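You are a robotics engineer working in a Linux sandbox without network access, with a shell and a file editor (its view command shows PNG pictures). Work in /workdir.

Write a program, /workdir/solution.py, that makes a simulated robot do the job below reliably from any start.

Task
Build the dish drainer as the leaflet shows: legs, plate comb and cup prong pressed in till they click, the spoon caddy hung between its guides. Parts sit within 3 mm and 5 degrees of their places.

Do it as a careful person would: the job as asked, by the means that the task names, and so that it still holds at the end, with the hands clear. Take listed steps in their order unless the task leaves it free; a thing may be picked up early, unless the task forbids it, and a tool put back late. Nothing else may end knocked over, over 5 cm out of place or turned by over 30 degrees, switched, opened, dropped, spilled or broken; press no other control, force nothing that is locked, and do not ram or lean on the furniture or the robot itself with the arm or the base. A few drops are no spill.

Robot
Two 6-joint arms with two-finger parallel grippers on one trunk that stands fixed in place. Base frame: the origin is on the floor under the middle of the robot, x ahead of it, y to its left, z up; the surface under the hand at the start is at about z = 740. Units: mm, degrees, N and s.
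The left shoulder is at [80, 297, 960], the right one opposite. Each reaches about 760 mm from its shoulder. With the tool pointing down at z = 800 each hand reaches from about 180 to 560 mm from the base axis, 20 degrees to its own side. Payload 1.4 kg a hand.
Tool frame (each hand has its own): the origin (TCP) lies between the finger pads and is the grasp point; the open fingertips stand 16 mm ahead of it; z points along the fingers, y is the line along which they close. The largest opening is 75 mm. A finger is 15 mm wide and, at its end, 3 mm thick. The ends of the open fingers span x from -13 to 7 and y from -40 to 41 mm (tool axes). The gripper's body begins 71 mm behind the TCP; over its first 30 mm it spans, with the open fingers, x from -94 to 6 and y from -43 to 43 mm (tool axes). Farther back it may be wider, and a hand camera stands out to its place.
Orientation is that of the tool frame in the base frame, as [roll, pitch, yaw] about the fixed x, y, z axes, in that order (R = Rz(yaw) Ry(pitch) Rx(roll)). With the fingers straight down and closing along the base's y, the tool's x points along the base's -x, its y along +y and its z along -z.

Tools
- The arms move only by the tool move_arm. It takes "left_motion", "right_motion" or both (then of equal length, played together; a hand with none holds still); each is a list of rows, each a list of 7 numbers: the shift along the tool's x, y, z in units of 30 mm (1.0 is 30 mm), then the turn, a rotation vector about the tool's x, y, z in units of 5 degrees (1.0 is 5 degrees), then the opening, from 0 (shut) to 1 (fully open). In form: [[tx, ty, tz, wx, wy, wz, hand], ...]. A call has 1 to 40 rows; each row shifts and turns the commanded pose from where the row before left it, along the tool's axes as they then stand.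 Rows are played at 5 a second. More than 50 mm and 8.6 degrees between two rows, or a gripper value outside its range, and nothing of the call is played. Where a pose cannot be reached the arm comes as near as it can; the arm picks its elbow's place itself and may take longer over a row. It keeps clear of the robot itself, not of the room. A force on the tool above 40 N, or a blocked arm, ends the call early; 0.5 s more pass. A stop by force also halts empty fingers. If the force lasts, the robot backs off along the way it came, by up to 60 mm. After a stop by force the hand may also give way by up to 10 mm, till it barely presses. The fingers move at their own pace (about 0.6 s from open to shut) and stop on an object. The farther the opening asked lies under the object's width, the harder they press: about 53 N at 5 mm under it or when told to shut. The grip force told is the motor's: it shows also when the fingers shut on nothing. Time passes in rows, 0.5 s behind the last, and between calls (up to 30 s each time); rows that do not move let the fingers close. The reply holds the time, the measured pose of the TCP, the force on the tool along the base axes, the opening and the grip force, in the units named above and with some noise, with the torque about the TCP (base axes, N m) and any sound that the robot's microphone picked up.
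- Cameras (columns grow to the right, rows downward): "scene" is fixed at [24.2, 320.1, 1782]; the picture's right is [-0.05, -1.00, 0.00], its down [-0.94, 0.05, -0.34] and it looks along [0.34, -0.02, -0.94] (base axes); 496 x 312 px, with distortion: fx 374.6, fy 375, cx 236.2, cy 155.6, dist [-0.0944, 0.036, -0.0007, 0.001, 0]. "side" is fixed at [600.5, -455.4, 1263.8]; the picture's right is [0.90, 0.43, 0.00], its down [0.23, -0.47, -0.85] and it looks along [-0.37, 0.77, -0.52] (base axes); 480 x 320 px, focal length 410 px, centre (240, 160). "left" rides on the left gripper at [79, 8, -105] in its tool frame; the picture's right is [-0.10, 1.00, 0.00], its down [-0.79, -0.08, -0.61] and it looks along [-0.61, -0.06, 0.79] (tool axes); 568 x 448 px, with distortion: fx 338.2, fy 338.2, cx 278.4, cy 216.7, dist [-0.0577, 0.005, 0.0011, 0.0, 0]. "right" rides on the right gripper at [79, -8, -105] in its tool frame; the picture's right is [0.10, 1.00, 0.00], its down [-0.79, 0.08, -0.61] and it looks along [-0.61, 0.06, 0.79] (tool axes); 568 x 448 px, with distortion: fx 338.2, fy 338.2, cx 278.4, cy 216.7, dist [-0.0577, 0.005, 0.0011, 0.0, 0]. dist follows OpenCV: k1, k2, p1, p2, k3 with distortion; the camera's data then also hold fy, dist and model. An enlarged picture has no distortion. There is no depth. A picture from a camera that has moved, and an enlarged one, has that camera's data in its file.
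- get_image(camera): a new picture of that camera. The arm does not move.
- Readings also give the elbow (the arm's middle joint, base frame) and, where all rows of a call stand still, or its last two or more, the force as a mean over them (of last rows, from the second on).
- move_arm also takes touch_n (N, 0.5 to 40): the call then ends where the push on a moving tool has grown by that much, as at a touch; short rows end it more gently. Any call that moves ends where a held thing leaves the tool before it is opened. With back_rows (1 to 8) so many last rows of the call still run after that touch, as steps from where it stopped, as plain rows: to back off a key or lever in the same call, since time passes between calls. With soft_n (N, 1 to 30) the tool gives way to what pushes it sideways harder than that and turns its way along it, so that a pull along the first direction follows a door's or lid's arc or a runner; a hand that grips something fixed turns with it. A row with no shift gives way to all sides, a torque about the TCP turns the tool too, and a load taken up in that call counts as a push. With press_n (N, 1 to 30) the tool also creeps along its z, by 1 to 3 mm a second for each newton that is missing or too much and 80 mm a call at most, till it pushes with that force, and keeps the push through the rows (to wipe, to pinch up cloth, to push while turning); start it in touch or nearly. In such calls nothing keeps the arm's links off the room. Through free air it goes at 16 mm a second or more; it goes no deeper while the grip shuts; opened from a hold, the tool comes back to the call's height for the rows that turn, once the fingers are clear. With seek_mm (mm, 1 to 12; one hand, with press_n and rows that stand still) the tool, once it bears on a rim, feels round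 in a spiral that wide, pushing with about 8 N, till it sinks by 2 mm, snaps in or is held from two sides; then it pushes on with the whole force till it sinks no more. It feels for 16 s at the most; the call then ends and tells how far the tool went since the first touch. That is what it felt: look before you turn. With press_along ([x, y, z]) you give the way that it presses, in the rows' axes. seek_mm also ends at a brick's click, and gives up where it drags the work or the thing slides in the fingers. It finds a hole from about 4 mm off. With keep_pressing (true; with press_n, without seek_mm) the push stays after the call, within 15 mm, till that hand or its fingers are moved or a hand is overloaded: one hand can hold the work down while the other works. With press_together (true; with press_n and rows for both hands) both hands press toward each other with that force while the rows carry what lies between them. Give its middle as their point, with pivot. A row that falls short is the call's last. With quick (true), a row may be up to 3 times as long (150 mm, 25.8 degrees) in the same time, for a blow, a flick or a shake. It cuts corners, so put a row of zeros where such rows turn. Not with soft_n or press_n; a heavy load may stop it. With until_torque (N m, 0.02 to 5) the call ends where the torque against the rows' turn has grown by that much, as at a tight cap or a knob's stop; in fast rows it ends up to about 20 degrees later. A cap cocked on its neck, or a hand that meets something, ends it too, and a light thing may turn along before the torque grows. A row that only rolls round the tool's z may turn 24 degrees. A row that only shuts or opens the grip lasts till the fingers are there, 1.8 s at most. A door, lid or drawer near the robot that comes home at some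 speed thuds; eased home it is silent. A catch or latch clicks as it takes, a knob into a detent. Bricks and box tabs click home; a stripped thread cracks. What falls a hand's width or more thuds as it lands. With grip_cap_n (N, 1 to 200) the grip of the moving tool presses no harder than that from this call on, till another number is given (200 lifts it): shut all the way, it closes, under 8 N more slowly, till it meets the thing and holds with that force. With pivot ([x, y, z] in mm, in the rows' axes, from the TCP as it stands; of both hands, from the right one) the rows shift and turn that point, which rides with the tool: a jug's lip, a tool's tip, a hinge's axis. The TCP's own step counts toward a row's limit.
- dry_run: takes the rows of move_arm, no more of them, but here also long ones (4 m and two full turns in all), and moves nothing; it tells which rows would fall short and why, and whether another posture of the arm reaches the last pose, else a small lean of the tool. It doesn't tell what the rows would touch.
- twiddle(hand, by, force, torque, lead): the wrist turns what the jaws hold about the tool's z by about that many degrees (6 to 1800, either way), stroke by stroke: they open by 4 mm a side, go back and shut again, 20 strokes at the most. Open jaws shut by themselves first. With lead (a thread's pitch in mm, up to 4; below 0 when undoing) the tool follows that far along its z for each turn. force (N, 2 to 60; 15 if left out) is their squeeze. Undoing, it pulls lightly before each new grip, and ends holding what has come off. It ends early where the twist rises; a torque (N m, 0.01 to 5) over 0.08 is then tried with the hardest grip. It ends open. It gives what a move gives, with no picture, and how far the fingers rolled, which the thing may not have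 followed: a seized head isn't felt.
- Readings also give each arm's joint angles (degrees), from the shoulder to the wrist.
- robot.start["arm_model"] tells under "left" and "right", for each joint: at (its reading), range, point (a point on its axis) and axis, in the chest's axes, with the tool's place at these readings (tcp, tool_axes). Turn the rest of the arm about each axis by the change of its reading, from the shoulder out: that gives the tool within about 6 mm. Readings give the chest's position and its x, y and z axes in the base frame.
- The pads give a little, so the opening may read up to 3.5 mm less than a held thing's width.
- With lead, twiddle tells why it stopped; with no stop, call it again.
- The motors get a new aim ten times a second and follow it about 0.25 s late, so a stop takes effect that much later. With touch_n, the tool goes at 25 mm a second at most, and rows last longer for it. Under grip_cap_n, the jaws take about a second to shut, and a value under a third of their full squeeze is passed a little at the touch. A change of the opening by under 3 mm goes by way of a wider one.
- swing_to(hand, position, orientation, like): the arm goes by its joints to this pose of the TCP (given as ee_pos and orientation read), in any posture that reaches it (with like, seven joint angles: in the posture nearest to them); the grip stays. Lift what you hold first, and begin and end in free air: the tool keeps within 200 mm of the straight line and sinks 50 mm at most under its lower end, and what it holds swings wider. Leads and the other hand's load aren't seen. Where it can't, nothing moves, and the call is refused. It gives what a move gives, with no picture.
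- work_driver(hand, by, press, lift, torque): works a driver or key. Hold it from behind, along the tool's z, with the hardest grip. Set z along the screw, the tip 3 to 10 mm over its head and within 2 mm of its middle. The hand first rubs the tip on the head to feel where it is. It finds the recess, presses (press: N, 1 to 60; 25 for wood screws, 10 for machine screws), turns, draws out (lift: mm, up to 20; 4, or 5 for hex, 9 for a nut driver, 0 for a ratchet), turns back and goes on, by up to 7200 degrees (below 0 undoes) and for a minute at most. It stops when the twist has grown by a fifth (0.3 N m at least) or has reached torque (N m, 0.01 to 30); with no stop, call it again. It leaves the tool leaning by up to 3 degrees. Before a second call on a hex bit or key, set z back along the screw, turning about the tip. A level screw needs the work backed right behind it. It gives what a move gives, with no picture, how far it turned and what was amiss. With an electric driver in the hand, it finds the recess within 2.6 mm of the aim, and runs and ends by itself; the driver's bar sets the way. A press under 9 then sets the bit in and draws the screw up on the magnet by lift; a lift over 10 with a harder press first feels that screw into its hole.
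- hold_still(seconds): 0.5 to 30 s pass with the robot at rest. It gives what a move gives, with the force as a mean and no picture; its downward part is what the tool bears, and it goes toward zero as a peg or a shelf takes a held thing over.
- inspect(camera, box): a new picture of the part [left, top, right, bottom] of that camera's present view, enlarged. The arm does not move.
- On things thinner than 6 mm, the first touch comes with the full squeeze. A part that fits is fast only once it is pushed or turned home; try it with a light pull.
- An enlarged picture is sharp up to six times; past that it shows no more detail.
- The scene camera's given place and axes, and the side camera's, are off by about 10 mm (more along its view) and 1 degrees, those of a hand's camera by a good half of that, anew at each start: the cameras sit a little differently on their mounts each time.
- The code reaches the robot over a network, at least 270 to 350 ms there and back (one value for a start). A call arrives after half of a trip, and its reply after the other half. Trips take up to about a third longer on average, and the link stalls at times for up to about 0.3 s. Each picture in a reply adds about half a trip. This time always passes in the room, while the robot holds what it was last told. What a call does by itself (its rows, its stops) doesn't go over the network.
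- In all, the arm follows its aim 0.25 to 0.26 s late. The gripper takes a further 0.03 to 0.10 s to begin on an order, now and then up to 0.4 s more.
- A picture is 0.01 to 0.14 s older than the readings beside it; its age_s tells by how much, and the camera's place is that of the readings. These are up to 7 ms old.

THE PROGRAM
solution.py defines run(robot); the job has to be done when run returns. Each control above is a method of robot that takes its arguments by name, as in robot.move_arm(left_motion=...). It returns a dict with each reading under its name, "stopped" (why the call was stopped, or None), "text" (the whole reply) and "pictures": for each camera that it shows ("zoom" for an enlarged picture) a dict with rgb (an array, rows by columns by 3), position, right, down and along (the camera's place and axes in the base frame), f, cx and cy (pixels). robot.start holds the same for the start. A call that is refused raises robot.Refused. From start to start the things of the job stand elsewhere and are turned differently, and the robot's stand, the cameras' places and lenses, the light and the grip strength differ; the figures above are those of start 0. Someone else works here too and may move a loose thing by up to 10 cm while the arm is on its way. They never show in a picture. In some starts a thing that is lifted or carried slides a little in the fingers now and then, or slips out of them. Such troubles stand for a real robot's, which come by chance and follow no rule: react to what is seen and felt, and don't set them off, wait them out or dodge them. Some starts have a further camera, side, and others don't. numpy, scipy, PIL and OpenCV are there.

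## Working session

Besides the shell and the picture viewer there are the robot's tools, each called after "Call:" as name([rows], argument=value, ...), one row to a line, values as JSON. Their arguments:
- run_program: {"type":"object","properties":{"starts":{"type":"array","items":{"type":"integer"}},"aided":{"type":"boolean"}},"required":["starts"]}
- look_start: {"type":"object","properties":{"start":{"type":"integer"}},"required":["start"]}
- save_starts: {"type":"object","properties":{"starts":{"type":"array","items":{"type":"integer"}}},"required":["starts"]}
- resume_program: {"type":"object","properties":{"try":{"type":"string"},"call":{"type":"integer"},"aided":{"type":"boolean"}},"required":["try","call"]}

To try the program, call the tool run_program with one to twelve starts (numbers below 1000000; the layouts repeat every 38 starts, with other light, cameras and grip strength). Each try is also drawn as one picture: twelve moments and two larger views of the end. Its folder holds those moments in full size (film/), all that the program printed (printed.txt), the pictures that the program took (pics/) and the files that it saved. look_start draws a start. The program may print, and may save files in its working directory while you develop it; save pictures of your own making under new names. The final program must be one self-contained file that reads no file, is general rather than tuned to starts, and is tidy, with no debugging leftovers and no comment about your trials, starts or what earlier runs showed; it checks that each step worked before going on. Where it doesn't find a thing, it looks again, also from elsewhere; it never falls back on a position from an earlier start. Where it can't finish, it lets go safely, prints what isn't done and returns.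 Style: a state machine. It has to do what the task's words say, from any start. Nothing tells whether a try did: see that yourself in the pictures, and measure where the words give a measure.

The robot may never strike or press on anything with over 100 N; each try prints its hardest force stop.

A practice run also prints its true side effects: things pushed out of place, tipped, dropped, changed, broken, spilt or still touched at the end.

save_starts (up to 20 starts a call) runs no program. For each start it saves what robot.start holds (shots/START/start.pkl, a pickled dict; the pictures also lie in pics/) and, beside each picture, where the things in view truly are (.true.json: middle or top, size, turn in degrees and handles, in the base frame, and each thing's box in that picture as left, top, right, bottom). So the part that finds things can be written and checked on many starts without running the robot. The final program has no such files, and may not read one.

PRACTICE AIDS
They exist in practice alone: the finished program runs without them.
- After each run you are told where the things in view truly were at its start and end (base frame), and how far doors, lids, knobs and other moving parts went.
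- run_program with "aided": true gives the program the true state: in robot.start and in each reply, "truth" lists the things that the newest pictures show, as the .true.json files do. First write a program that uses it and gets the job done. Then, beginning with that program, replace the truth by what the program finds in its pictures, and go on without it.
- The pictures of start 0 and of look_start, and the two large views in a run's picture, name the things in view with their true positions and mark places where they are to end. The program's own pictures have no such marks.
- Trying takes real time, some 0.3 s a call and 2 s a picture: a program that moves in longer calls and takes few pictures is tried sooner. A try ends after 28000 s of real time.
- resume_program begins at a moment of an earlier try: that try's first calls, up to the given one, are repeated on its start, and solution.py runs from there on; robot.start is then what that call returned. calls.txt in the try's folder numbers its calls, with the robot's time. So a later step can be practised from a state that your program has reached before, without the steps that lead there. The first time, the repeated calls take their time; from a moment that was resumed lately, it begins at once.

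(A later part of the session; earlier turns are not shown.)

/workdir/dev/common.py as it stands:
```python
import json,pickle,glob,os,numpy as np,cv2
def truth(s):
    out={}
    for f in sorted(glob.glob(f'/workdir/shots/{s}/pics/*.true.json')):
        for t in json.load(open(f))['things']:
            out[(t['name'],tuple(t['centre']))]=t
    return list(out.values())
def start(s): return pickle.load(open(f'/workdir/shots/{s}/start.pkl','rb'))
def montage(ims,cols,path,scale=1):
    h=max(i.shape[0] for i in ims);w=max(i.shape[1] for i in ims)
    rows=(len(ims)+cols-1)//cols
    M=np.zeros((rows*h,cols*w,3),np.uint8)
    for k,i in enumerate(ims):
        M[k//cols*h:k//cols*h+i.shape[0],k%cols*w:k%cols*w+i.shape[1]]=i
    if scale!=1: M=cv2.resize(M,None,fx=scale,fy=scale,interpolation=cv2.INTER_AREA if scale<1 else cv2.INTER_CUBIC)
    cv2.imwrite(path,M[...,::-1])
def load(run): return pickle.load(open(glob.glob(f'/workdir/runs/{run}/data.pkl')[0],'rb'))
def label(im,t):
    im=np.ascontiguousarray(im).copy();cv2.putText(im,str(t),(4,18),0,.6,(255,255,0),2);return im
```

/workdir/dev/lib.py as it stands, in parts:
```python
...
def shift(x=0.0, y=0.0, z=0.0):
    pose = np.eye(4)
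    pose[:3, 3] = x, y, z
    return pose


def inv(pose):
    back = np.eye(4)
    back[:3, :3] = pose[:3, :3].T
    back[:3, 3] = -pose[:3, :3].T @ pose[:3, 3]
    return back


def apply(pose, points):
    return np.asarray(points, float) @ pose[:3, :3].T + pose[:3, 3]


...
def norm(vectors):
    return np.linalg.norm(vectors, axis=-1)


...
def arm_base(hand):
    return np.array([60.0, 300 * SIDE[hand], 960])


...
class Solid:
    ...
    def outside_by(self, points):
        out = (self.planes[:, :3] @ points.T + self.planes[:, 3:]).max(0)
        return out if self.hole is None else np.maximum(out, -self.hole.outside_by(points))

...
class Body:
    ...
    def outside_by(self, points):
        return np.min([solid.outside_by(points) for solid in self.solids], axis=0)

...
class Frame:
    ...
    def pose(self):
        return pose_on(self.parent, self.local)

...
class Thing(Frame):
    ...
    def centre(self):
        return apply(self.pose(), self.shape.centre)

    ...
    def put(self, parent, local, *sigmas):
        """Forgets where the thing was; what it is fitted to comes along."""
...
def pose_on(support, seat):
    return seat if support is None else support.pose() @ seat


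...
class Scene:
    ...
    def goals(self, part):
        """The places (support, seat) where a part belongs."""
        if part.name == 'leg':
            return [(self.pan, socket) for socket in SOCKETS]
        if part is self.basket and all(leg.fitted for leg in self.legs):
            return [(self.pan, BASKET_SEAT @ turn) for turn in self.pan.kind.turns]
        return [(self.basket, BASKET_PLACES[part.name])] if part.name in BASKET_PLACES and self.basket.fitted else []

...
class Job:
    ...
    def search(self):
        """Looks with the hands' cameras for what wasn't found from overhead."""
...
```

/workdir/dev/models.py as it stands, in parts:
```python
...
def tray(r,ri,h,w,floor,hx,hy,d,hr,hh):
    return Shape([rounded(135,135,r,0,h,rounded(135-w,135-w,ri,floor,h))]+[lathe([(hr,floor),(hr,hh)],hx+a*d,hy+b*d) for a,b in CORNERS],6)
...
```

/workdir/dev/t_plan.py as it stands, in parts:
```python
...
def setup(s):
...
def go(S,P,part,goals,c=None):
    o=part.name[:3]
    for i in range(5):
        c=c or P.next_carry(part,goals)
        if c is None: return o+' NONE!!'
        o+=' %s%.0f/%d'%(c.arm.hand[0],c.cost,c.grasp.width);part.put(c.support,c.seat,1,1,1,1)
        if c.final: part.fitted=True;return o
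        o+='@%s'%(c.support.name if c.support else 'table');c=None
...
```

Call:
run_program(starts=[200,201,202,203,204,205,206,207,208,209,210,211], aided=false)

```text
start 200: the program ran to its end; ended at 743 s after 631 calls; force stops 0; side effects: none; picture: runs/029_start200/film.png
truly, at the start (base frame, mm): drainer drip pan middle [529.0, 318.0, 751.0], turned -173.0 degrees; drainer basket middle [517.0, 689.0, 772.0], turned -2.0 degrees; spoon caddy middle [506.0, -74.0, 782.0], turned -82.0 degrees; drainer leg middle [451.0, 70.0, 784.0], turned 98.0 degrees; drainer leg middle [459.0, 10.0, 784.0], turned 98.0 degrees; drainer leg middle [511.0, 78.0, 784.0], turned 98.0 degrees; drainer leg middle [519.0, 18.0, 784.0], turned 98.0 degrees; plate comb middle [616.0, 64.0, 771.0], turned -55.0 degrees; cup prong middle [621.0, -63.0, 787.0], turned 98.0 degrees; yellow parts tray middle [541.0, 1.0, 750.0], turned -82.0 degrees
truly, at the end (base frame, mm): drainer drip pan middle [531.0, 318.0, 751.0], turned -173.0 degrees; drainer basket middle [531.0, 318.0, 844.0], turned 7.0 degrees; spoon caddy middle [571.0, -67.0, 782.0], turned -81.0 degrees; drainer leg middle [408.0, 374.0, 787.0], turned 142.0 degrees; drainer leg middle [425.0, 235.0, 787.0], turned 127.0 degrees; plate comb middle [482.0, 312.0, 844.0], turned 7.0 degrees; cup prong middle [621.0, -63.0, 787.0], turned 98.0 degrees
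approach: the fingers do not get down to the prong
choose: no way to take the prong to its place
choose: no way to take the prong to its place
choose: no way to take the prong to its place
choose: no way to take the prong to its place
choose: no way to take the prong to its place
choose: no way to take the prong to its place
choose: no way to take the prong to its place
choose: no way to take the prong to its place
choose: no way to take the prong to its place
choose: no way to take the prong to its place
choose: no way to take the prong to its place
Not fitted: prong, caddy

start 201: the program ran to its end; ended at 1090 s after 967 calls; force stops 0; side effects: none; picture: runs/029_start201/film.png
truly, at the start (base frame, mm): drainer drip pan middle [462.0, 125.0, 751.0], turned 11.0 degrees; drainer basket middle [431.0, 432.0, 772.0], turned -147.0 degrees; spoon caddy middle [398.0, -232.0, 782.0], turned -94.0 degrees; drainer leg middle [375.0, -80.0, 784.0], turned 86.0 degrees; drainer leg middle [370.0, -139.0, 784.0], turned 86.0 degrees; drainer leg middle [434.0, -84.0, 784.0], turned 86.0 degrees; drainer leg middle [430.0, -144.0, 784.0], turned 86.0 degrees; plate comb middle [522.0, -125.0, 771.0], turned -94.0 degrees; cup prong middle [513.0, -245.0, 787.0], turned 86.0 degrees; yellow parts tray middle [449.0, -165.0, 750.0], turned -94.0 degrees
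truly, at the end (base frame, mm): drainer drip pan middle [463.0, 125.0, 751.0], turned 11.0 degrees; drainer basket middle [463.0, 124.0, 844.0], turned -169.0 degrees; spoon caddy middle [384.0, 222.0, 835.0], turned -169.0 degrees; drainer leg middle [562.0, 216.0, 787.0], turned 131.0 degrees; drainer leg middle [336.0, 172.0, 787.0], turned 86.0 degrees; drainer leg middle [589.0, 78.0, 787.0], turned 116.0 degrees; drainer leg middle [363.0, 34.0, 787.0], turned 115.0 degrees; plate comb middle [512.0, 134.0, 844.0], turned 11.0 degrees; cup prong middle [390.0, 110.0, 860.0], turned 141.0 degrees
approach: the comb is not where it was
The dish drainer is built.

start 202: the program ran to its end; ended at 952 s after 827 calls; force stops 0; side effects: none; picture: runs/029_start202/film.png
truly, at the start (base frame, mm): drainer drip pan middle [515.0, 173.0, 751.0], turned -159.0 degrees; drainer basket middle [647.0, 488.0, 772.0], turned 176.0 degrees; spoon caddy middle [502.0, -226.0, 782.0], turned -89.0 degrees; drainer leg middle [465.0, -77.0, 784.0], turned 91.0 degrees; drainer leg middle [466.0, -137.0, 784.0], turned 91.0 degrees; drainer leg middle [525.0, -76.0, 784.0], turned 91.0 degrees; drainer leg middle [526.0, -136.0, 784.0], turned 91.0 degrees; plate comb middle [601.0, -125.0, 771.0], turned -122.0 degrees; cup prong middle [618.0, -229.0, 787.0], turned 91.0 degrees; yellow parts tray middle [546.0, -156.0, 750.0], turned -89.0 degrees
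truly, at the end (base frame, mm): drainer drip pan middle [519.0, 175.0, 751.0], turned -159.0 degrees; drainer basket middle [519.0, 175.0, 844.0], turned -159.0 degrees; spoon caddy middle [423.0, 257.0, 835.0], turned -159.0 degrees; drainer leg middle [601.0, 282.0, 787.0], turned 141.0 degrees; drainer leg middle [651.0, 152.0, 787.0], turned 126.0 degrees; drainer leg middle [386.0, 199.0, 787.0], turned 127.0 degrees; drainer leg middle [437.0, 69.0, 787.0], turned 112.0 degrees; plate comb middle [566.0, 193.0, 844.0], turned 21.0 degrees; cup prong middle [449.0, 148.0, 860.0], turned 114.0 degrees
The dish drainer is built.

start 203: the program ran to its end; ended at 868 s after 775 calls; force stops 0; side effects: none; picture: runs/029_start203/film.png
truly, at the start (base frame, mm): drainer drip pan middle [460.0, 111.0, 751.0], turned -95.0 degrees; drainer basket middle [461.0, 508.0, 772.0], turned -17.0 degrees; spoon caddy middle [468.0, -265.0, 782.0], turned -88.0 degrees; drainer leg middle [429.0, -117.0, 784.0], turned 92.0 degrees; drainer leg middle [431.0, -177.0, 784.0], turned 92.0 degrees; drainer leg middle [489.0, -115.0, 784.0], turned 92.0 degrees; drainer leg middle [491.0, -175.0, 784.0], turned 92.0 degrees; plate comb middle [580.0, -147.0, 771.0], turned -88.0 degrees; cup prong middle [584.0, -267.0, 787.0], turned 92.0 degrees; yellow parts tray middle [512.0, -194.0, 750.0], turned -88.0 degrees
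truly, at the end (base frame, mm): drainer drip pan middle [458.0, 112.0, 751.0], turned -95.0 degrees; drainer basket middle [459.0, 112.0, 844.0], turned -95.0 degrees; spoon caddy middle [343.0, 61.0, 835.0], turned -95.0 degrees; drainer leg middle [538.0, 220.0, 787.0], turned 130.0 degrees; drainer leg middle [518.0, -9.0, 787.0], turned 100.0 degrees; drainer leg middle [399.0, 233.0, 787.0], turned 100.0 degrees; drainer leg middle [379.0, 3.0, 787.0], turned 115.0 degrees; plate comb middle [463.0, 162.0, 844.0], turned -95.0 degrees; cup prong middle [452.0, 38.0, 860.0], turned 132.0 degrees
The dish drainer is built.

start 204: the program ran to its end; ended at 826 s after 747 calls; force stops 0; side effects: none; picture: runs/029_start204/film.png
truly, at the start (base frame, mm): drainer drip pan middle [437.0, 177.0, 751.0], turned -172.0 degrees; drainer basket middle [449.0, 550.0, 772.0], turned -82.0 degrees; spoon caddy middle [409.0, -204.0, 782.0], turned -96.0 degrees; drainer leg middle [391.0, -51.0, 784.0], turned 84.0 degrees; drainer leg middle [385.0, -111.0, 784.0], turned 84.0 degrees; drainer leg middle [451.0, -58.0, 784.0], turned 84.0 degrees; drainer leg middle [444.0, -117.0, 784.0], turned 84.0 degrees; plate comb middle [537.0, -102.0, 771.0], turned -96.0 degrees; cup prong middle [545.0, -202.0, 787.0], turned 72.0 degrees; yellow parts tray middle [462.0, -139.0, 750.0], turned -96.0 degrees; drainer leaflet middle [730.0, 160.0, 873.0], turned -90.0 degrees
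truly, at the end (base frame, mm): drainer drip pan middle [438.0, 177.0, 751.0], turned -172.0 degrees; drainer basket middle [439.0, 176.0, 844.0], turned -172.0 degrees; spoon caddy middle [364.0, 278.0, 835.0], turned -172.0 degrees; drainer leg middle [542.0, 262.0, 787.0], turned 114.0 degrees; drainer leg middle [562.0, 124.0, 787.0], turned 113.0 degrees; drainer leg middle [314.0, 230.0, 787.0], turned 54.0 degrees; drainer leg middle [334.0, 91.0, 787.0], turned 113.0 degrees; plate comb middle [488.0, 183.0, 844.0], turned -172.0 degrees; cup prong middle [364.0, 165.0, 860.0], turned 126.0 degrees
The dish drainer is built.

start 205: the program ran to its end; ended at 961 s after 853 calls; force stops 0; side effects: none; picture: runs/029_start205/film.png
truly, at the start (base frame, mm): drainer drip pan middle [456.0, 202.0, 751.0], turned 73.0 degrees; drainer basket middle [428.0, 557.0, 772.0], turned 79.0 degrees; spoon caddy middle [454.0, -205.0, 782.0], turned -83.0 degrees; drainer leg middle [402.0, -60.0, 784.0], turned 97.0 degrees; drainer leg middle [410.0, -120.0, 784.0], turned 97.0 degrees; drainer leg middle [462.0, -53.0, 784.0], turned 97.0 degrees; drainer leg middle [469.0, -112.0, 784.0], turned 97.0 degrees; plate comb middle [555.0, -77.0, 771.0], turned -83.0 degrees; cup prong middle [584.0, -176.0, 787.0], turned 22.0 degrees; yellow parts tray middle [491.0, -130.0, 750.0], turned -83.0 degrees
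truly, at the end (base frame, mm): drainer drip pan middle [456.0, 202.0, 751.0], turned 73.0 degrees; drainer basket middle [455.0, 202.0, 844.0], turned 73.0 degrees; spoon caddy middle [579.0, 229.0, 835.0], turned 73.0 degrees; drainer leg middle [556.0, 292.0, 787.0], turned 148.0 degrees; drainer leg middle [489.0, 72.0, 787.0], turned 118.0 degrees; drainer leg middle [422.0, 333.0, 787.0], turned 133.0 degrees; drainer leg middle [355.0, 113.0, 787.0], turned 134.0 degrees; plate comb middle [441.0, 155.0, 844.0], turned -107.0 degrees; cup prong middle [477.0, 274.0, 860.0], turned 111.0 degrees
The dish drainer is built.

start 206: the program ran to its end; ended at 760 s after 699 calls; force stops 0; side effects: none; picture: runs/029_start206/film.png
truly, at the start (base frame, mm): drainer drip pan middle [409.0, 160.0, 751.0], turned -165.0 degrees; drainer basket middle [440.0, 578.0, 772.0], turned -51.0 degrees; spoon caddy middle [407.0, -216.0, 782.0], turned -125.0 degrees; drainer leg middle [358.0, -65.0, 784.0], turned 91.0 degrees; drainer leg middle [359.0, -125.0, 784.0], turned 91.0 degrees; drainer leg middle [418.0, -63.0, 784.0], turned 91.0 degrees; drainer leg middle [419.0, -123.0, 784.0], turned 91.0 degrees; plate comb middle [509.0, -97.0, 771.0], turned -89.0 degrees; cup prong middle [511.0, -217.0, 787.0], turned 91.0 degrees; yellow parts tray middle [440.0, -143.0, 750.0], turned -89.0 degrees
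truly, at the end (base frame, mm): drainer drip pan middle [410.0, 160.0, 751.0], turned -165.0 degrees; drainer basket middle [410.0, 159.0, 844.0], turned -164.0 degrees; spoon caddy middle [324.0, 251.0, 835.0], turned -164.0 degrees; drainer leg middle [502.0, 258.0, 787.0], turned 150.0 degrees; drainer leg middle [280.0, 197.0, 787.0], turned 134.0 degrees; drainer leg middle [539.0, 123.0, 787.0], turned 120.0 degrees; drainer leg middle [318.0, 62.0, 787.0], turned 120.0 degrees; plate comb middle [458.0, 173.0, 844.0], turned 16.0 degrees; cup prong middle [338.0, 140.0, 860.0], turned 138.0 degrees
The dish drainer is built.

start 207: the program ran to its end; ended at 726 s after 718 calls; force stops 0; side effects: none; picture: runs/029_start207/film.png
truly, at the start (base frame, mm): drainer drip pan middle [367.0, 231.0, 751.0], turned -174.0 degrees; drainer basket middle [391.0, 596.0, 772.0], turned 128.0 degrees; spoon caddy middle [335.0, -133.0, 782.0], turned -93.0 degrees; drainer leg middle [309.0, 18.0, 784.0], turned 87.0 degrees; drainer leg middle [306.0, -42.0, 784.0], turned 87.0 degrees; drainer leg middle [369.0, 15.0, 784.0], turned 87.0 degrees; drainer leg middle [366.0, -45.0, 784.0], turned 87.0 degrees; plate comb middle [457.0, -25.0, 771.0], turned -93.0 degrees; cup prong middle [466.0, -160.0, 787.0], turned 166.0 degrees; yellow parts tray middle [385.0, -66.0, 750.0], turned -93.0 degrees; drainer leaflet middle [666.0, 325.0, 873.0], turned -89.0 degrees
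truly, at the end (base frame, mm): drainer drip pan middle [368.0, 231.0, 751.0], turned -173.0 degrees; drainer basket middle [368.0, 232.0, 844.0], turned 7.0 degrees; spoon caddy middle [441.0, 128.0, 835.0], turned 7.0 degrees; drainer leg middle [474.0, 314.0, 787.0], turned 141.0 degrees; drainer leg middle [245.0, 287.0, 787.0], turned -159.0 degrees; drainer leg middle [490.0, 175.0, 787.0], turned 112.0 degrees; drainer leg middle [261.0, 148.0, 787.0], turned 67.0 degrees; plate comb middle [318.0, 226.0, 844.0], turned 7.0 degrees; cup prong middle [442.0, 240.0, 860.0], turned -156.0 degrees
The dish drainer is built.

start 208: the program ran to its end; ended at 1048 s after 912 calls; force stops 0; side effects: none; picture: runs/029_start208/film.png
truly, at the start (base frame, mm): drainer drip pan middle [533.0, 177.0, 751.0], turned 171.0 degrees; drainer basket middle [557.0, 577.0, 772.0], turned 104.0 degrees; spoon caddy middle [522.0, -274.0, 782.0], turned 15.0 degrees; drainer leg middle [478.0, -113.0, 784.0], turned 94.0 degrees; drainer leg middle [482.0, -173.0, 784.0], turned 94.0 degrees; drainer leg middle [538.0, -109.0, 784.0], turned 94.0 degrees; drainer leg middle [542.0, -169.0, 784.0], turned 94.0 degrees; plate comb middle [630.0, -138.0, 771.0], turned -86.0 degrees; cup prong middle [623.0, -248.0, 787.0], turned -141.0 degrees; yellow parts tray middle [563.0, -187.0, 750.0], turned -86.0 degrees
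truly, at the end (base frame, mm): drainer drip pan middle [541.0, 176.0, 751.0], turned 170.0 degrees; drainer basket middle [542.0, 177.0, 844.0], turned -10.0 degrees; spoon caddy middle [584.0, 57.0, 835.0], turned -10.0 degrees; drainer leg middle [666.0, 226.0, 787.0], turned 126.0 degrees; drainer leg middle [439.0, 264.0, 787.0], turned 140.0 degrees; drainer leg middle [643.0, 88.0, 787.0], turned 110.0 degrees; drainer leg middle [416.0, 126.0, 787.0], turned 126.0 degrees; plate comb middle [492.0, 185.0, 844.0], turned -10.0 degrees; cup prong middle [616.0, 164.0, 860.0], turned -104.0 degrees
The dish drainer is built.

start 209: the program ran to its end; ended at 788 s after 771 calls; force stops 0; side effects: none; picture: runs/029_start209/film.png
truly, at the start (base frame, mm): drainer drip pan middle [486.0, 262.0, 751.0], turned -172.0 degrees; drainer basket middle [492.0, 586.0, 772.0], turned -119.0 degrees; spoon caddy middle [439.0, -99.0, 782.0], turned -112.0 degrees; drainer leg middle [423.0, 31.0, 784.0], turned 89.0 degrees; drainer leg middle [422.0, -29.0, 784.0], turned 89.0 degrees; drainer leg middle [483.0, 30.0, 784.0], turned 89.0 degrees; drainer leg middle [482.0, -30.0, 784.0], turned 89.0 degrees; plate comb middle [572.0, -7.0, 771.0], turned -91.0 degrees; cup prong middle [561.0, -112.0, 787.0], turned 65.0 degrees; yellow parts tray middle [501.0, -50.0, 750.0], turned -91.0 degrees; drainer leaflet middle [764.0, 223.0, 873.0], turned -88.0 degrees
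truly, at the end (base frame, mm): drainer drip pan middle [489.0, 266.0, 751.0], turned -173.0 degrees; drainer basket middle [489.0, 265.0, 844.0], turned -173.0 degrees; spoon caddy middle [416.0, 368.0, 835.0], turned -173.0 degrees; drainer leg middle [594.0, 349.0, 787.0], turned 112.0 degrees; drainer leg middle [612.0, 211.0, 787.0], turned 142.0 degrees; drainer leg middle [366.0, 320.0, 787.0], turned 112.0 degrees; drainer leg middle [384.0, 182.0, 787.0], turned 98.0 degrees; plate comb middle [538.0, 271.0, 844.0], turned -173.0 degrees; cup prong middle [414.0, 256.0, 860.0], turned 104.0 degrees
The dish drainer is built.

start 210: the program ran to its end; ended at 710 s after 696 calls; force stops 0; side effects: none; picture: runs/029_start210/film.png
truly, at the start (base frame, mm): drainer drip pan middle [412.0, 269.0, 751.0], turned -93.0 degrees; drainer basket middle [360.0, 621.0, 772.0], turned 62.0 degrees; spoon caddy middle [342.0, -118.0, 782.0], turned -90.0 degrees; drainer leg middle [307.0, 32.0, 784.0], turned 90.0 degrees; drainer leg middle [308.0, -28.0, 784.0], turned 90.0 degrees; drainer leg middle [367.0, 32.0, 784.0], turned 90.0 degrees; drainer leg middle [368.0, -28.0, 784.0], turned 90.0 degrees; plate comb middle [457.0, -3.0, 771.0], turned -90.0 degrees; cup prong middle [458.0, -123.0, 787.0], turned 90.0 degrees; yellow parts tray middle [388.0, -48.0, 750.0], turned -90.0 degrees; drainer leaflet middle [682.0, 234.0, 873.0], turned -102.0 degrees
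truly, at the end (base frame, mm): drainer drip pan middle [412.0, 269.0, 751.0], turned -93.0 degrees; drainer basket middle [412.0, 269.0, 844.0], turned -93.0 degrees; spoon caddy middle [297.0, 216.0, 835.0], turned -93.0 degrees; drainer leg middle [488.0, 380.0, 787.0], turned 161.0 degrees; drainer leg middle [475.0, 150.0, 787.0], turned 131.0 degrees; drainer leg middle [349.0, 388.0, 787.0], turned 132.0 degrees; drainer leg middle [335.0, 159.0, 787.0], turned 102.0 degrees; plate comb middle [415.0, 319.0, 844.0], turned 86.0 degrees; cup prong middle [407.0, 194.0, 860.0], turned 119.0 degrees
The dish drainer is built.

start 211: the program ran to its end; ended at 863 s after 747 calls; force stops 0; side effects: none; picture: runs/029_start211/film.png
truly, at the start (base frame, mm): drainer drip pan middle [406.0, 260.0, 751.0], turned 103.0 degrees; drainer basket middle [450.0, 654.0, 772.0], turned -159.0 degrees; spoon caddy middle [403.0, -166.0, 782.0], turned -98.0 degrees; drainer leg middle [391.0, -12.0, 784.0], turned 82.0 degrees; drainer leg middle [382.0, -72.0, 784.0], turned 82.0 degrees; drainer leg middle [451.0, -21.0, 784.0], turned 82.0 degrees; drainer leg middle [442.0, -81.0, 784.0], turned 82.0 degrees; plate comb middle [535.0, -69.0, 771.0], turned -98.0 degrees; cup prong middle [502.0, -194.0, 787.0], turned 2.0 degrees; yellow parts tray middle [459.0, -103.0, 750.0], turned -98.0 degrees
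truly, at the end (base frame, mm): drainer drip pan middle [406.0, 261.0, 751.0], turned 103.0 degrees; drainer basket middle [406.0, 261.0, 844.0], turned 103.0 degrees; spoon caddy middle [500.0, 345.0, 835.0], turned 103.0 degrees; drainer leg middle [447.0, 389.0, 787.0], turned 119.0 degrees; drainer leg middle [311.0, 356.0, 787.0], turned 179.0 degrees; drainer leg middle [501.0, 165.0, 787.0], turned 104.0 degrees; drainer leg middle [364.0, 133.0, 787.0], turned 103.0 degrees; plate comb middle [417.0, 212.0, 844.0], turned -77.0 degrees; cup prong middle [388.0, 334.0, 860.0], turned 0.0 degrees
The dish drainer is built.
```

View /workdir/runs/029_start200/film.png

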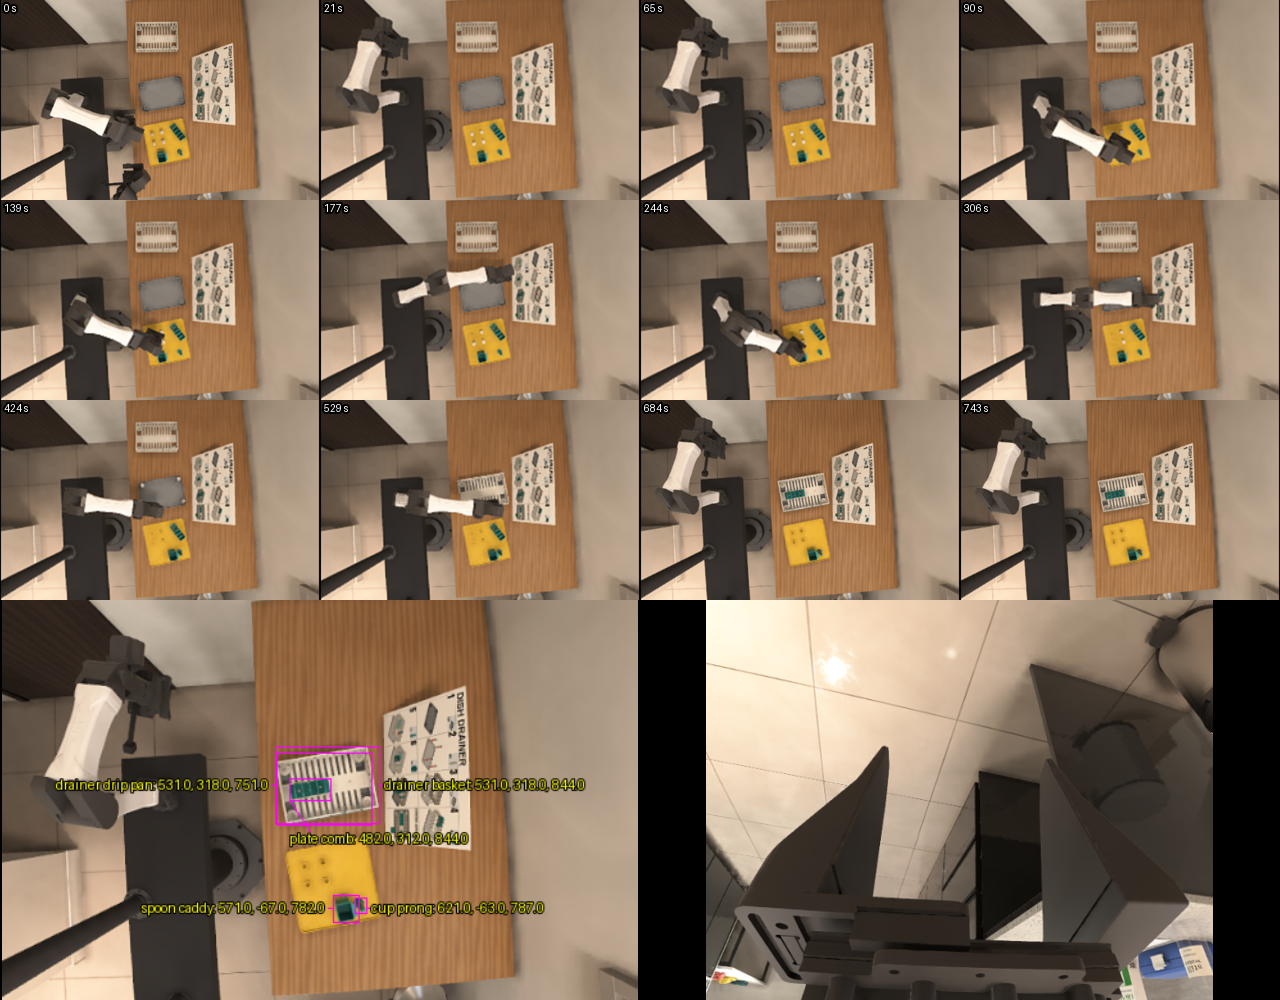

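```bash
cd /workdir; cp solution.py dev/final_029.py; sort -k2,3 /tmp/cv.txt; ls runs/029_start200 runs/029_start200/pics | tail -50; tail -75 runs/029_start200/calls.txt | cut -c1-150
```

```text
press: stopped in row 4 (right hand): the arm was blocked; the commanded pose is now the measured one
approach: the basket is not where it was
approach: the basket is not where it was
grip_: the basket has slipped out
grip_: the basket has slipped out
approach: the caddy is not where it was
set_down: the caddy does not come down
set_down: the caddy does not come down
set_down: the caddy does not come down
set_down: the caddy does not come down
24_91 w2 l23 | OK 0.6 0.8 1.1 | OK 0.8 0.4 0.8 | OK 1.0 -0.5 0.3
24_82 w2 l26 | (0.2) OK 0.2 -0.4 0.8 | (0.1) OK 0.2 -0.6 0.8 | (1.1) OK 0.8 0.9 0.8
25_102 w2 l30 | OK -0.1 0.2 1.2 | OK -0.4 0.3 1.1 | OK -0.2 0.3 1.2
24_72 w2 l35 | (1.7) (-0.3) (-1.6) OK 1.3 2.1 0.1 | (1.1) (-0.6) (-2.1) OK 0.7 2.1 0.2 | (0.1) (-1.8) (-3.0) OK -0.1 1.9 0.5
25_100 w2 l35 | (-0.0) (-1.6) OK 2.0 1.3 -0.0 | (-0.7) (-2.3) OK 1.4 1.1 0.2 | (-1.6) (-3.1) OK 0.5 0.8 0.4
25_103 w2 l9 | OK -0.6 -0.5 -0.4 | OK -0.6 -0.4 -0.4 | OK -0.5 -0.3 -0.3
24_88 w55 l0 | OK -0.1 -0.6 0.4 | OK -0.2 -0.5 0.4 | OK -0.2 -0.5 0.4
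24_87 w55 l1 | OK -0.2 0.4 1.8 | OK -0.2 0.5 1.9 | OK -0.1 0.9 1.6
24_74 w55 l23 | OK -0.9 1.2 0.4 | OK -0.9 0.9 0.3 | OK -1.0 0.4 -0.0
24_81 w55 l28 | (0.2) OK 0.7 0.7 0.1 | (0.2) OK 0.7 0.7 0.1 | (0.2) OK 0.7 0.8 0.2
24_84 w55 l29 | OK -1.0 1.1 0.6 | OK -1.0 0.2 1.1 | OK -0.9 -1.2 1.8
24_90 w55 l3 | OK 0.5 0.3 1.0 | OK 0.7 1.2 2.2 | OK 0.8 1.9 3.1
24_92 w55 l34 | OK 0.7 1.7 0.4 | OK 0.9 0.6 0.7 | OK 0.9 -0.0 0.9
24_83 w55 l7 | OK -0.3 -0.3 0.9 | OK -0.3 -0.6 0.6 | OK -0.3 -0.8 0.5
25_101 w55 l8 | OK 1.0 0.3 0.2 | OK 0.4 -1.4 1.5 | OK 1.4 -0.3 0.9
24_89 w55 l9 | (0.8) OK -0.0 1.5 1.5 | (0.6) OK -0.2 0.3 1.9 | (0.7) OK -0.1 0.1 2.0
580_left.json
580_left.png
583_left.json
583_left.png
586_left.json
586_left.png
591_zoom.json
591_zoom.png
617_left.json
617_left.png
628_left.json
628_left.png
632_left.json
632_left.png
635_left.json
635_left.png
638_left.json
638_left.png
653_zoom.json
653_zoom.png
654_zoom.json
654_zoom.png
655_zoom.json
655_zoom.png
656_zoom.json
656_zoom.png
657_zoom.json
657_zoom.png
658_scene.json
658_scene.png
661_right.json
661_right.png
662_zoom.json
662_zoom.png
665_right.json
665_right.png
666_zoom.json
666_zoom.png
669_right.json
669_right.png
670_zoom.json
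670_zoom.png
676_zoom.json
676_zoom.png
677_zoom.json
677_zoom.png
678_zoom.json
678_zoom.png
679_zoom.json
679_zoom.png
557 622.4 s dry_run
558 623.6 s move_arm
559 624.0 s dry_run
560 625.1 s move_arm
561 625.4 s dry_run
562 626.5 s move_arm
563 626.9 s dry_run
564 628.0 s move_arm
565 628.4 s dry_run
566 629.5 s move_arm
567 629.8 s dry_run
568 630.9 s move_arm
569 631.4 s dry_run
570 632.4 s move_arm
571 632.9 s get_image
572 634.9 s dry_run
573 636.7 s move_arm
574 637.1 s dry_run
575 638.8 s move_arm
576 639.2 s dry_run
577 640.9 s move_arm
578 641.4 s dry_run
579 643.5 s move_arm
580 643.9 s dry_run
581 646.6 s move_arm
582 647.1 s get_image
583 648.1 s dry_run
584 652.6 s move_arm
585 653.0 s get_image
586 653.7 s dry_run
587 655.8 s move_arm
588 656.2 s get_image
589 657.0 s dry_run
590 658.8 s move_arm
591 659.1 s get_image
592 659.9 s dry_run
593 660.9 s move_arm
594 661.3 s dry_run
595 662.4 s move_arm
596 662.8 s dry_run
597 664.0 s move_arm
598 664.3 s dry_run
599 665.4 s move_arm
600 665.8 s dry_run
601 669.3 s move_arm
602 669.7 s dry_run
603 678.6 s move_arm
604 679.0 s dry_run
605 680.6 s move_arm
606 681.0 s inspect
607 681.7 s inspect
608 682.3 s inspect
609 683.0 s inspect
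610 683.7 s inspect
611 684.5 s get_image
612 687.2 s dry_run
613 694.6 s move_arm
614 695.0 s get_image
615 695.8 s inspect
616 698.2 s dry_run
617 703.7 s move_arm
618 704.1 s get_image
619 705.1 s inspect
620 707.3 s dry_run
621 710.6 s move_arm
622 711.0 s get_image
623 711.8 s inspect
624 729.9 s dry_run
625 732.8 s move_arm
626 733.2 s dry_run
627 739.8 s move_arm
628 740.2 s inspect
629 740.9 s inspect
630 741.5 s inspect
631 742.3 s inspect
```

```bash
cd /workdir/dev; cat t_plan.py fake.py; cat ../src/h_find.py
```

```text
import sys,time
from fake import *
def setup(s):
    S=Scene(Fake(start(s),{}))
    for t in truth(s):
        n=t['name'].split()[-1];th=next((x for x in S.things if x.name==n and not x.found),None)
        if th and n!='leg': th.put(None,shift(*t['centre'][:2],t['foot_top_z'][0])@rot(2,t['yaw'])@shift(y=-4*(n=='caddy')),1,1,1,1)
    for l,h in zip(S.legs,HOLDERS): l.put(S.tray,h,1,1,1,1)
    if not S.leaflet.found: S.leaflet.put(None,shift(S.pan.pose()[0,3]+275,S.pan.pose()[1,3],740)@rot(2,-90),1,1,1,1)
    P=Planner(S)
    if all(t.found for t in S.things): P.map_table(S.overhead,S.overhead.lens);return S,P
def go(S,P,part,goals,c=None):
    o=part.name[:3]
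    for i in range(5):
        c=c or P.next_carry(part,goals)
        if c is None: return o+' NONE!!'
        o+=' %s%.0f/%d'%(c.arm.hand[0],c.cost,c.grasp.width);part.put(c.support,c.seat,1,1,1,1)
        if c.final: part.fitted=True;return o
        o+='@%s'%(c.support.name if c.support else 'table');c=None
if __name__=='__main__':
  for s in map(int,sys.argv[1:]) if sys.argv[1:] else range(38):
    r=setup(s)
    if not r: print(s,'incomplete');continue
    S,P=r;t=time.time();out=[]
    for g in sorted(S.goals(S.legs[0]),key=lambda g:-norm(pose_on(*g)[:3,3]-arm_base('right'))):
        leg=min([l for l in S.legs if not l.fitted],key=lambda l:norm(l.centre()-arm_base('left')));out.append(go(S,P,leg,[g]))
    for part in [S.basket]+S.inserts:
        if S.goals(part): out.append(go(S,P,part,S.goals(part)))
    print(s,', '.join(out),'%.0fs'%(time.time()-t))
"""offline robot that serves pictures from a recording (static scene)"""
from common import *
from lib import *
np.set_printoptions(precision=1,suppress=True,linewidth=200)
class Fake:
    def __init__(s,start,pics):  # pics: {cam:[pictures]} first = whole
        s.start=start;s.pics=pics;s.n=0
    def get_image(s,camera): return dict(pictures={camera:s.pics[camera][0]})
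    def inspect(s,camera,box):
        s.n+=1
        p=s.pics[camera][0];v=View(p);k=v.size[1]/(box[3]-box[1]);m=np.array([(box[0]+box[2])/2,(box[1]+box[3])/2])
        xy=cv2.undistortPoints(m.reshape(1,1,2),np.array([[v.f[0],0,p['cx']],[0,v.f[1],p['cy']],[0,0,1]]),v.dist).ravel()
        f=v.f[0]*k;c=v.size/2-xy*f;q={a:p[a] for a in('position','right','down','along')};q.update(f=f,cx=c[0],cy=c[1])
        u,w=np.meshgrid(np.arange(v.size[0]),np.arange(v.size[1]));P=np.stack([(u+.5-c[0])/f,(w+.5-c[1])/f,u*0+1.],-1)*1000
        im=None
        for z in sorted(s.pics[camera],key=lambda z:z['f']):
            vz=View(z);x=sample(vz.rgb,vz.project(P));im=x if im is None else np.where(vz.shows(P)[...,None],x,im)
        q['rgb']=im;return dict(pictures=dict(zoom=q))
def scene_of(run):
    f=f'/workdir/runs/{run}/rec.pkl';pics={}
    if os.path.exists(f):
        d=pickle.load(open(f,'rb'))
        for n,k,r in d['log']:
            if 'camera' in k: pics.setdefault(k['camera'],[]).extend(r['pictures'].values())
            elif pics: break
            else: last=r
    else:
        d=load(run);sh=[x for x in d['shots'] if x['cam'] in('scene','side') and x['ilog']==d['shots'][0]['ilog']];last=sh[0]['r']
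        for x in sh: pics.setdefault(x['cam'],[]).append(x['pic'])
    S=Scene(Fake(d['start'],pics))
    for a in S.arms: a.command=a.pose_in(last);a.take(last)
    return S
def errors(th,s):
    ts=[t for t in truth(s%38) if t['name'].endswith(th.name)]
    if not ts: return None
    t=min(ts,key=lambda t:norm(t['centre']-th.centre()));p=360/len(th.kind.turns)
    return np.r_[th.centre()-t['centre'],0 if p<100 else (np.degrees(np.arctan2(*th.pose()[1::-1,0]))-t['yaw']+p/2)%p-p/2]
# -------------------------------------------------------------------------------------------------------- finding

Guess = namedtuple('Guess', 'parent local sigmas')
Candidate = namedtuple('Candidate', 'worth guess view pose', defaults=(0.0, None, None, None))


class Finder:
    """Finds things whose place isn't known: patches of their colour are tried against their shape."""

    CERTAIN, LIKELY = 0.87, 0.72                    # worths of a candidate
    LEVEL, ASKEW = (5, 0.3, 0.1, 6), (5, 4, 6, 8)   # sigmas of a guess

    def __init__(self, scene):
        self.scene = scene

    def unexplained(self, camera, view, thing):
        """Where the picture has the thing's colour and no known thing accounts for that."""
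        alike = view.likeness(thing.kind.colour)
        for other in self.scene.things:
            colours = {thing.kind.colour, other.kind.colour}
            similar = (len(colours) == 1 or other.name == 'leaflet'
                       or colours == {'grey', 'white'} and thing.name != 'leg')
            if similar and other.found and other is not thing and not (thing.fitted and other is thing.parent):
                alike *= 1 - view.silhouette(other.shape.solids, inv(camera.pose()) @ other.pose())
        for body, pose in (piece for arm in self.scene.arms for piece in arm.bodies(camera)):
            alike *= 1 - view.silhouette(body.solids, inv(camera.pose()) @ pose)
        return alike

    def patches(self, camera, thing):
        """The likeliest places (x, y, floor): the thing's colour in a patch of its size, and not round about."""
        basket, grid, found = self.scene.basket, ground_grid(thing.shape.radius / 10), []
        floors = [(TABLE + BASKET_SEAT[2, 3] * thing.fitted, True)]
        if thing is basket and self.scene.goals(basket):
            floors.append((TABLE + BASKET_SEAT[2, 3] + 13, self.scene.pan.covers(grid)))    # on top of the pins
        if thing in self.scene.inserts and basket.found:
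            floors.append((basket.pose()[2, 3] + 5, basket.covers(grid)))
        self.scene.view(camera)
        maps = [(view, self.unexplained(camera, view, thing))
                for view in sorted(camera.views, key=lambda view: view.f[0])]
        for floor, allowed in floors:
            points = apply(inv(camera.pose()), grid + (0, 0, floor + 0.7 * thing.shape.centre[2]))
            ground = np.zeros(grid.shape[:2], np.float32)
            for view, alike in maps:
                ground = np.where(view.shows(points), sample(alike, view.project(points)), ground)
            around = [ndimage.shift(cv2.blur(ground, (3, 3)), (11 * np.cos(a), 11 * np.sin(a)), order=0, mode='nearest')
                      for a in np.arange(16) * np.pi / 8]
            blobs = (cv2.GaussianBlur(ground, (0, 0), 3.5) - np.sort(around, axis=0)[9:13].mean(0)) * allowed
            found += [(value, *grid[row, column, :2], floor)
                      for value, (column, row) in peaks(blobs, 4, 5) if value > 0.03]
        return [place for _, *place in sorted(found, reverse=True)[:4]]

    def guesses(self, camera, view, thing, x, y, floor):
        """The ways of resting near a place in which the thing's edges suit the picture best."""
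        scene, back, rated = self.scene, inv(camera.pose()), []
        blockers = scene.blockers(camera, thing)
        if thing.shape.radius < 100 and (scene.tray.covers((x, y, TABLE)) or scene.pan.covers((x, y, TABLE))):
            floor = max(floor, TABLE + 4)
        for rest in thing.kind.rests:
            sigmas = self.ASKEW if tilt_of(rest) or floor > TABLE + 75 else self.LEVEL
            for yaw in yaws_of(thing.kind, rest, 7.5 if thing.shape.radius > 100 else 15):
                pose = resting(thing.shape, rest, x, y, floor, yaw)
                match = yaw < 360 / MARKS.get(thing.name, (1,))[0] and Match(view, thing.shape, back @ pose, blockers)
                if match and match.amount > LEAST_EDGE:
                    pixels = view.project(apply(back, apply(pose, thing.shape.centre) + np.eye(3, k=-1)))
                    slope = (pixels[1:] - pixels[0]).T
                    size = thing.shape.radius * norm(slope.T).max()
                    rated += [(value, Guess(None, shift(*np.linalg.solve(slope, way)) @ pose, sigmas))
                              for value, way in match.slide(0.6 * size, int(np.clip(size / 40, 2, 5)), 1)]
        best = [guess for _, guess in sorted(rated, key=first, reverse=True)[:6]]
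        return best + [Guess(None, shift(z=6) @ guess.local, self.ASKEW)    # it may have landed on a rim
                       for guess in best if thing.dropped and guess.sigmas == self.LEVEL]

    def rate(self, camera, view, thing, guess, former):
        """What the guess is worth, by its edges and by how much more of its colour is inside them than outside."""
        thing.put(guess.parent, guess.local, *guess.sigmas)
        fit, thing.found = self.scene.fit(camera, view, thing), False
        if fit is None or fit.score < self.scene.SEEN + 1.5 * luck(fit):
            return Candidate()
        alike, inside = self.unexplained(camera, view, thing), view.silhouette(thing.shape.solids, fit.pose)
        near = cv2.dilate(inside, np.ones((3, 3)), iterations=2 + int(np.sqrt(inside.sum()) / 12)) - inside
        agreement = (alike * inside).sum() / (inside.sum() + 1) - (alike * near).sum() / (near.sum() + 1)
        turn = self.turn_by_marks(camera, view, thing, fit.pose, former) if thing.name in MARKS else np.eye(4)
        if turn is None or agreement < 0.1:
            return Candidate()
        usual = 0.1 * (guess.parent is not None) - 0.04 * (tilt_of(guess.local) > 45)
        worth = fit.score + min(agreement, 0.3) + 0.1 * agreement + usual
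        return Candidate(worth, guess._replace(local=guess.local @ turn), view, fit.pose @ turn)

    def turn_by_marks(self, camera, view, thing, pose, former):
        """The turn that puts the thing's marks where the picture has them. Where that isn't clear, the one that comes
        nearest to its former pose, if it had one."""
        count, colour, marks = MARKS[thing.name]
        log = np.log(view.smooth + 4)
        tint = cv2.dilate(log[..., 1] - log[..., 0] if colour == 'teal' else view.likeness(colour), np.ones((5, 5)))
        turns = [rot(2, 360 * k / count) for k in range(count)]
        shown = [sample(tint, view.project(apply(pose @ turn, marks))).min() for turn in turns]
        if np.diff(np.sort(shown))[-1] > 0.1:
            return turns[np.argmax(shown)]
        if former is None:
            return None
        return max(turns, key=lambda turn: np.trace(inv(former) @ camera.pose() @ pose @ turn))

    def find(self, camera, thing):
        """Looks closely at the thing's seats, then at what may be it in the whole picture. True if it is found."""
        scene, best = self.scene, Candidate()
        former, thing.found = thing.pose(), False
        known = former if former[2, 3] > 0 else None
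        for support, seat in [] if thing.fitted else scene.free_seats(thing):
            if best.worth < self.CERTAIN:
                view = scene.view(camera, apply(support.pose() @ seat, thing.shape.centre), thing.shape.radius + 15)
                seated = Guess(support, seat, (0.7, 1, 1.5, 1))
                best = max(best, self.rate(camera, view, thing, seated, known), key=first)
        for x, y, floor in self.patches(camera, thing) if best.worth < self.CERTAIN else ():
            if best.worth < self.CERTAIN:
                view = scene.view(camera, (x, y, floor + thing.shape.centre[2]), thing.shape.radius + 30)
                best = max([best] + [self.rate(camera, view, thing, guess, known)
                                     for guess in self.guesses(camera, view, thing, x, y, floor)], key=first)
        if best.worth > self.LIKELY:
            self.adopt(camera, thing, best)
        else:
            thing.put(None, former, 5, 1, 1, 3)
            thing.found = False
        return thing.found

    def adopt(self, camera, thing, candidate):
        """A guess that came from the picture itself says nothing of where the thing is; the fit alone does."""
        scene, (parent, local, (sideways, up, tilt, turn)) = self.scene, candidate.guess
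        thing.put(parent, local, sideways if parent else 100, up, tilt, turn if parent else 30)
        fit = refine(candidate.view, thing.shape, inv(camera.pose()) @ thing.pose(), scene.doubt(camera, thing),
                     scene.blockers(camera, thing), candidate.pose, 1)
        scene.accept(camera, thing, fit)
        thing.ambiguous = parent is None and thing.name in LOOKALIKES
        if thing not in scene.large and parent is None and scene.tray.covers(thing.centre()):
            thing.ride_on(scene.tray, 0, 0, 0, 0)

    def rate_lookalikes(self, camera, thing):
        """How much an enlarged picture speaks for each of the ways round that look alike from afar."""
        scene, seen = self.scene, inv(camera.pose()) @ thing.pose()
        view, blockers = scene.view(camera, thing.centre(), thing.shape.radius + 15), scene.blockers(camera, thing)
        cov = scene.doubt(camera, thing) + thing.spread(3, 3, 4, 4)
        fits = [fit_shape(view, thing.shape, seen @ turn, adjoint(inv(turn)) @ cov @ adjoint(inv(turn)).T, blockers)
                for turn in LOOKALIKES[thing.name]]
        return np.array([fit.score for fit in fits]) * min(fit.amount for fit in fits) if all(fits) else 0
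```

```bash
cd /workdir/runs; python - <<'EOF'
import glob,re,collections
for f in sorted(glob.glob('02[458]_*/log.txt')):
    st=('','');seq=collections.defaultdict(str);n=0
    for l in open(f):
        if 'STATE' in l:
            st=l.split()[2:4]
            if st[0] in('choose','survey'):
                for k in seq: seq[k]+='|' if st[0]=='choose' else 'S'
        m=re.search(r'see (left|right) (\w+) (ok|NO|\?\?)',l)
        if m and (m[2]!=st[1]): seq[m[2]]+={'ok':'.','??':'?','NO':st[0][0].upper() if st[0]!='seat' else 'T'}[m[3]]
    out=[]
    for k,v in seq.items():
        if re.search('[A-RT-Z]',v):
            v=re.sub(r'[.|?]{9,}',lambda m:m[0][:3]+'~'+m[0][-3:],v);out.append(k+':'+v)
    print(f[1:-8].replace('start',''),*out)
EOF
```

```text
24_72 basket:?..~..|AAG....|S||.~..|S|
24_74 pan:...~...T..|~.||S|
24_81
24_82 basket:C...~..|S|
24_83
24_84
24_87
24_88
24_89
24_90
24_91
24_92
25_100
25_101 caddy:....E...~|||S| basket:.C...~..|S|
25_102
25_103 caddy:...~..|A|||S||S| basket:C...~..|S...~..|S|
25_104 caddy:...~|||A||S|
25_93
25_94
25_95
25_96
25_97
25_98
25_99
28_100
28_110 basket:...~|.?A..?~..|S.|.~..|S|
28_111
28_114
28_115
28_116
28_117
28_118
28_119
28_120
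28_121
28_122
```

```bash
cd /workdir/dev; cat > t_move.py <<'EOF'
"""t_move.py seed n: a random loose thing is moved by up to 100 mm (close to a neighbour); is there still a way for every part?"""
from t_plan import *
def moved(S,rng,names):
    for _ in range(2000):
        th=getattr(S,rng.choice(names));a=rng.uniform(0,6.283);r=rng.uniform(30,100);p=shift(r*np.cos(a),r*np.sin(a))@th.pose()
        c=apply(p,th.shape.cloud);small=th not in S.large
        if small and (abs(apply(inv(S.tray.pose()),c)[:,:2])>130).any(): continue
        gaps={o:min(o.shape.bounds.outside_by(apply(inv(o.pose()),c)).min(),th.shape.bounds.outside_by(apply(inv(p)@o.pose(),o.shape.cloud)).min()) for o in S.things if o is not th and not(small and o is S.tray)}
        o=min(gaps,key=gaps.get)
        if 2<gaps[o]<20 and o is not S.leaflet: th.put(None,p,1,1,1,1);return '%s by %s %.0f'%(th.name,o.name,gaps[o])
if __name__=='__main__':
  for seed in range(int(sys.argv[1]),int(sys.argv[2])):
    rng=np.random.default_rng(seed);r=setup(seed%38)
    if not r: continue
    S,P=r;m=moved(S,rng,sys.argv[3].split(','));t=time.time();out=[]
    if not m: continue
    for g in sorted(S.goals(S.legs[0]),key=lambda g:-norm(pose_on(*g)[:3,3]-arm_base('right'))):
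        leg=min([l for l in S.legs if not l.fitted],key=lambda l:norm(l.centre()-arm_base('left')));out.append(go(S,P,leg,[g]))
        if 'NONE' in out[-1]: leg.put(*g,1,1,1,1);leg.fitted=True
    for part in [S.basket]+S.inserts:
        out.append(go(S,P,part,S.goals(part)))
        if 'NONE' in out[-1]: part.put(*S.goals(part)[0],1,1,1,1);part.fitted=True
    import re
    print(seed,m,[o for o in out if 'NONE' in o or any(int(x)>24 for x in re.findall(r'[lr](\d+)/',o))],'%.0fs'%(time.time()-t),flush=True)
EOF
sleep 420; grep '^2' /tmp/cv.txt | sort -k2,2 -k3.2n; pgrep -f cv.py | wc -l
```

```text
24_72 w2 l35 | (1.7) (-0.3) (-1.6) OK 1.3 2.1 0.1 | (1.1) (-0.6) (-2.1) OK 0.7 2.1 0.2 | (0.1) (-1.8) (-3.0) OK -0.1 1.9 0.5
24_82 w2 l26 | (0.2) OK 0.2 -0.4 0.8 | (0.1) OK 0.2 -0.6 0.8 | (1.1) OK 0.8 0.9 0.8
24_91 w2 l23 | OK 0.6 0.8 1.1 | OK 0.8 0.4 0.8 | OK 1.0 -0.5 0.3
25_100 w2 l35 | (-0.0) (-1.6) OK 2.0 1.3 -0.0 | (-0.7) (-2.3) OK 1.4 1.1 0.2 | (-1.6) (-3.1) OK 0.5 0.8 0.4
25_102 w2 l30 | OK -0.1 0.2 1.2 | OK -0.4 0.3 1.1 | OK -0.2 0.3 1.2
25_103 w2 l9 | OK -0.6 -0.5 -0.4 | OK -0.6 -0.4 -0.4 | OK -0.5 -0.3 -0.3
25_93 w2 l10 | OK 0.9 -0.5 0.5 | OK 0.9 -0.5 0.5 | OK 0.9 -0.5 0.5
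25_94 w2 l34 | (4.1) OK 0.8 1.4 0.4 | (3.7) OK 0.3 1.4 0.5 | (2.8) OK -0.2 0.5 0.7
25_98 w2 l9 | OK 1.1 -1.1 -0.4 | OK 1.5 -0.6 0.1 | OK 1.5 -0.6 0.1
28_100 w2 l35 | (0.0) (-2.5) (-0.4) OK 2.7 1.0 0.5 | (-0.4) (-2.9) (-0.8) OK 2.3 0.9 0.7 | (-1.0) (-3.4) (-1.4) OK 1.7 0.8 0.9
28_110 w2 l35 | (-0.2) (-1.9) (1.2) (0.1) (-3.9) OK 3.1 1.6 0.2 | (-0.5) (-2.2) (0.9) (-0.2) (-4.3) OK 2.6 1.4 0.4 | (-1.2) (-2.7) (0.4) (-0.7) (-4.7) OK 2.2 1.4 0.5
28_114 w2 l16 | OK 0.4 0.1 1.9 | OK 0.7 0.1 1.7 | OK 1.1 0.1 1.5
24_74 w55 l23 | OK -0.9 1.2 0.4 | OK -0.9 0.9 0.3 | OK -1.0 0.4 -0.0
24_81 w55 l28 | (0.2) OK 0.7 0.7 0.1 | (0.2) OK 0.7 0.7 0.1 | (0.2) OK 0.7 0.8 0.2
24_83 w55 l7 | OK -0.3 -0.3 0.9 | OK -0.3 -0.6 0.6 | OK -0.3 -0.8 0.5
24_84 w55 l29 | OK -1.0 1.1 0.6 | OK -1.0 0.2 1.1 | OK -0.9 -1.2 1.8
24_87 w55 l1 | OK -0.2 0.4 1.8 | OK -0.2 0.5 1.9 | OK -0.1 0.9 1.6
24_88 w55 l0 | OK -0.1 -0.6 0.4 | OK -0.2 -0.5 0.4 | OK -0.2 -0.5 0.4
24_89 w55 l9 | (0.8) OK -0.0 1.5 1.5 | (0.6) OK -0.2 0.3 1.9 | (0.7) OK -0.1 0.1 2.0
24_90 w55 l3 | OK 0.5 0.3 1.0 | OK 0.7 1.2 2.2 | OK 0.8 1.9 3.1
24_92 w55 l34 | OK 0.7 1.7 0.4 | OK 0.9 0.6 0.7 | OK 0.9 -0.0 0.9
25_101 w55 l8 | OK 1.0 0.3 0.2 | OK 0.4 -1.4 1.5 | OK 1.4 -0.3 0.9
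25_104 w55 l16 | OK -0.9 -1.1 1.5 | OK 0.1 -1.2 1.5 | OK 0.2 -1.4 2.0
25_95 w55 l24 | OK -0.5 -0.4 0.5 | OK -0.5 -0.6 0.7 | OK -0.5 -0.8 0.8
25_96 w55 l10 | OK -0.2 -0.0 1.2 | OK -0.2 -0.5 1.6 | OK -0.1 -0.7 1.6
25_97 w55 l7 | OK 0.4 -0.7 0.4 | OK 0.3 -1.3 -0.2 | OK 0.3 -1.6 -0.5
25_99 w55 l0 | OK -0.4 0.7 -0.2 | OK -0.4 0.7 -0.2 | OK -0.4 0.6 -0.3
3
```

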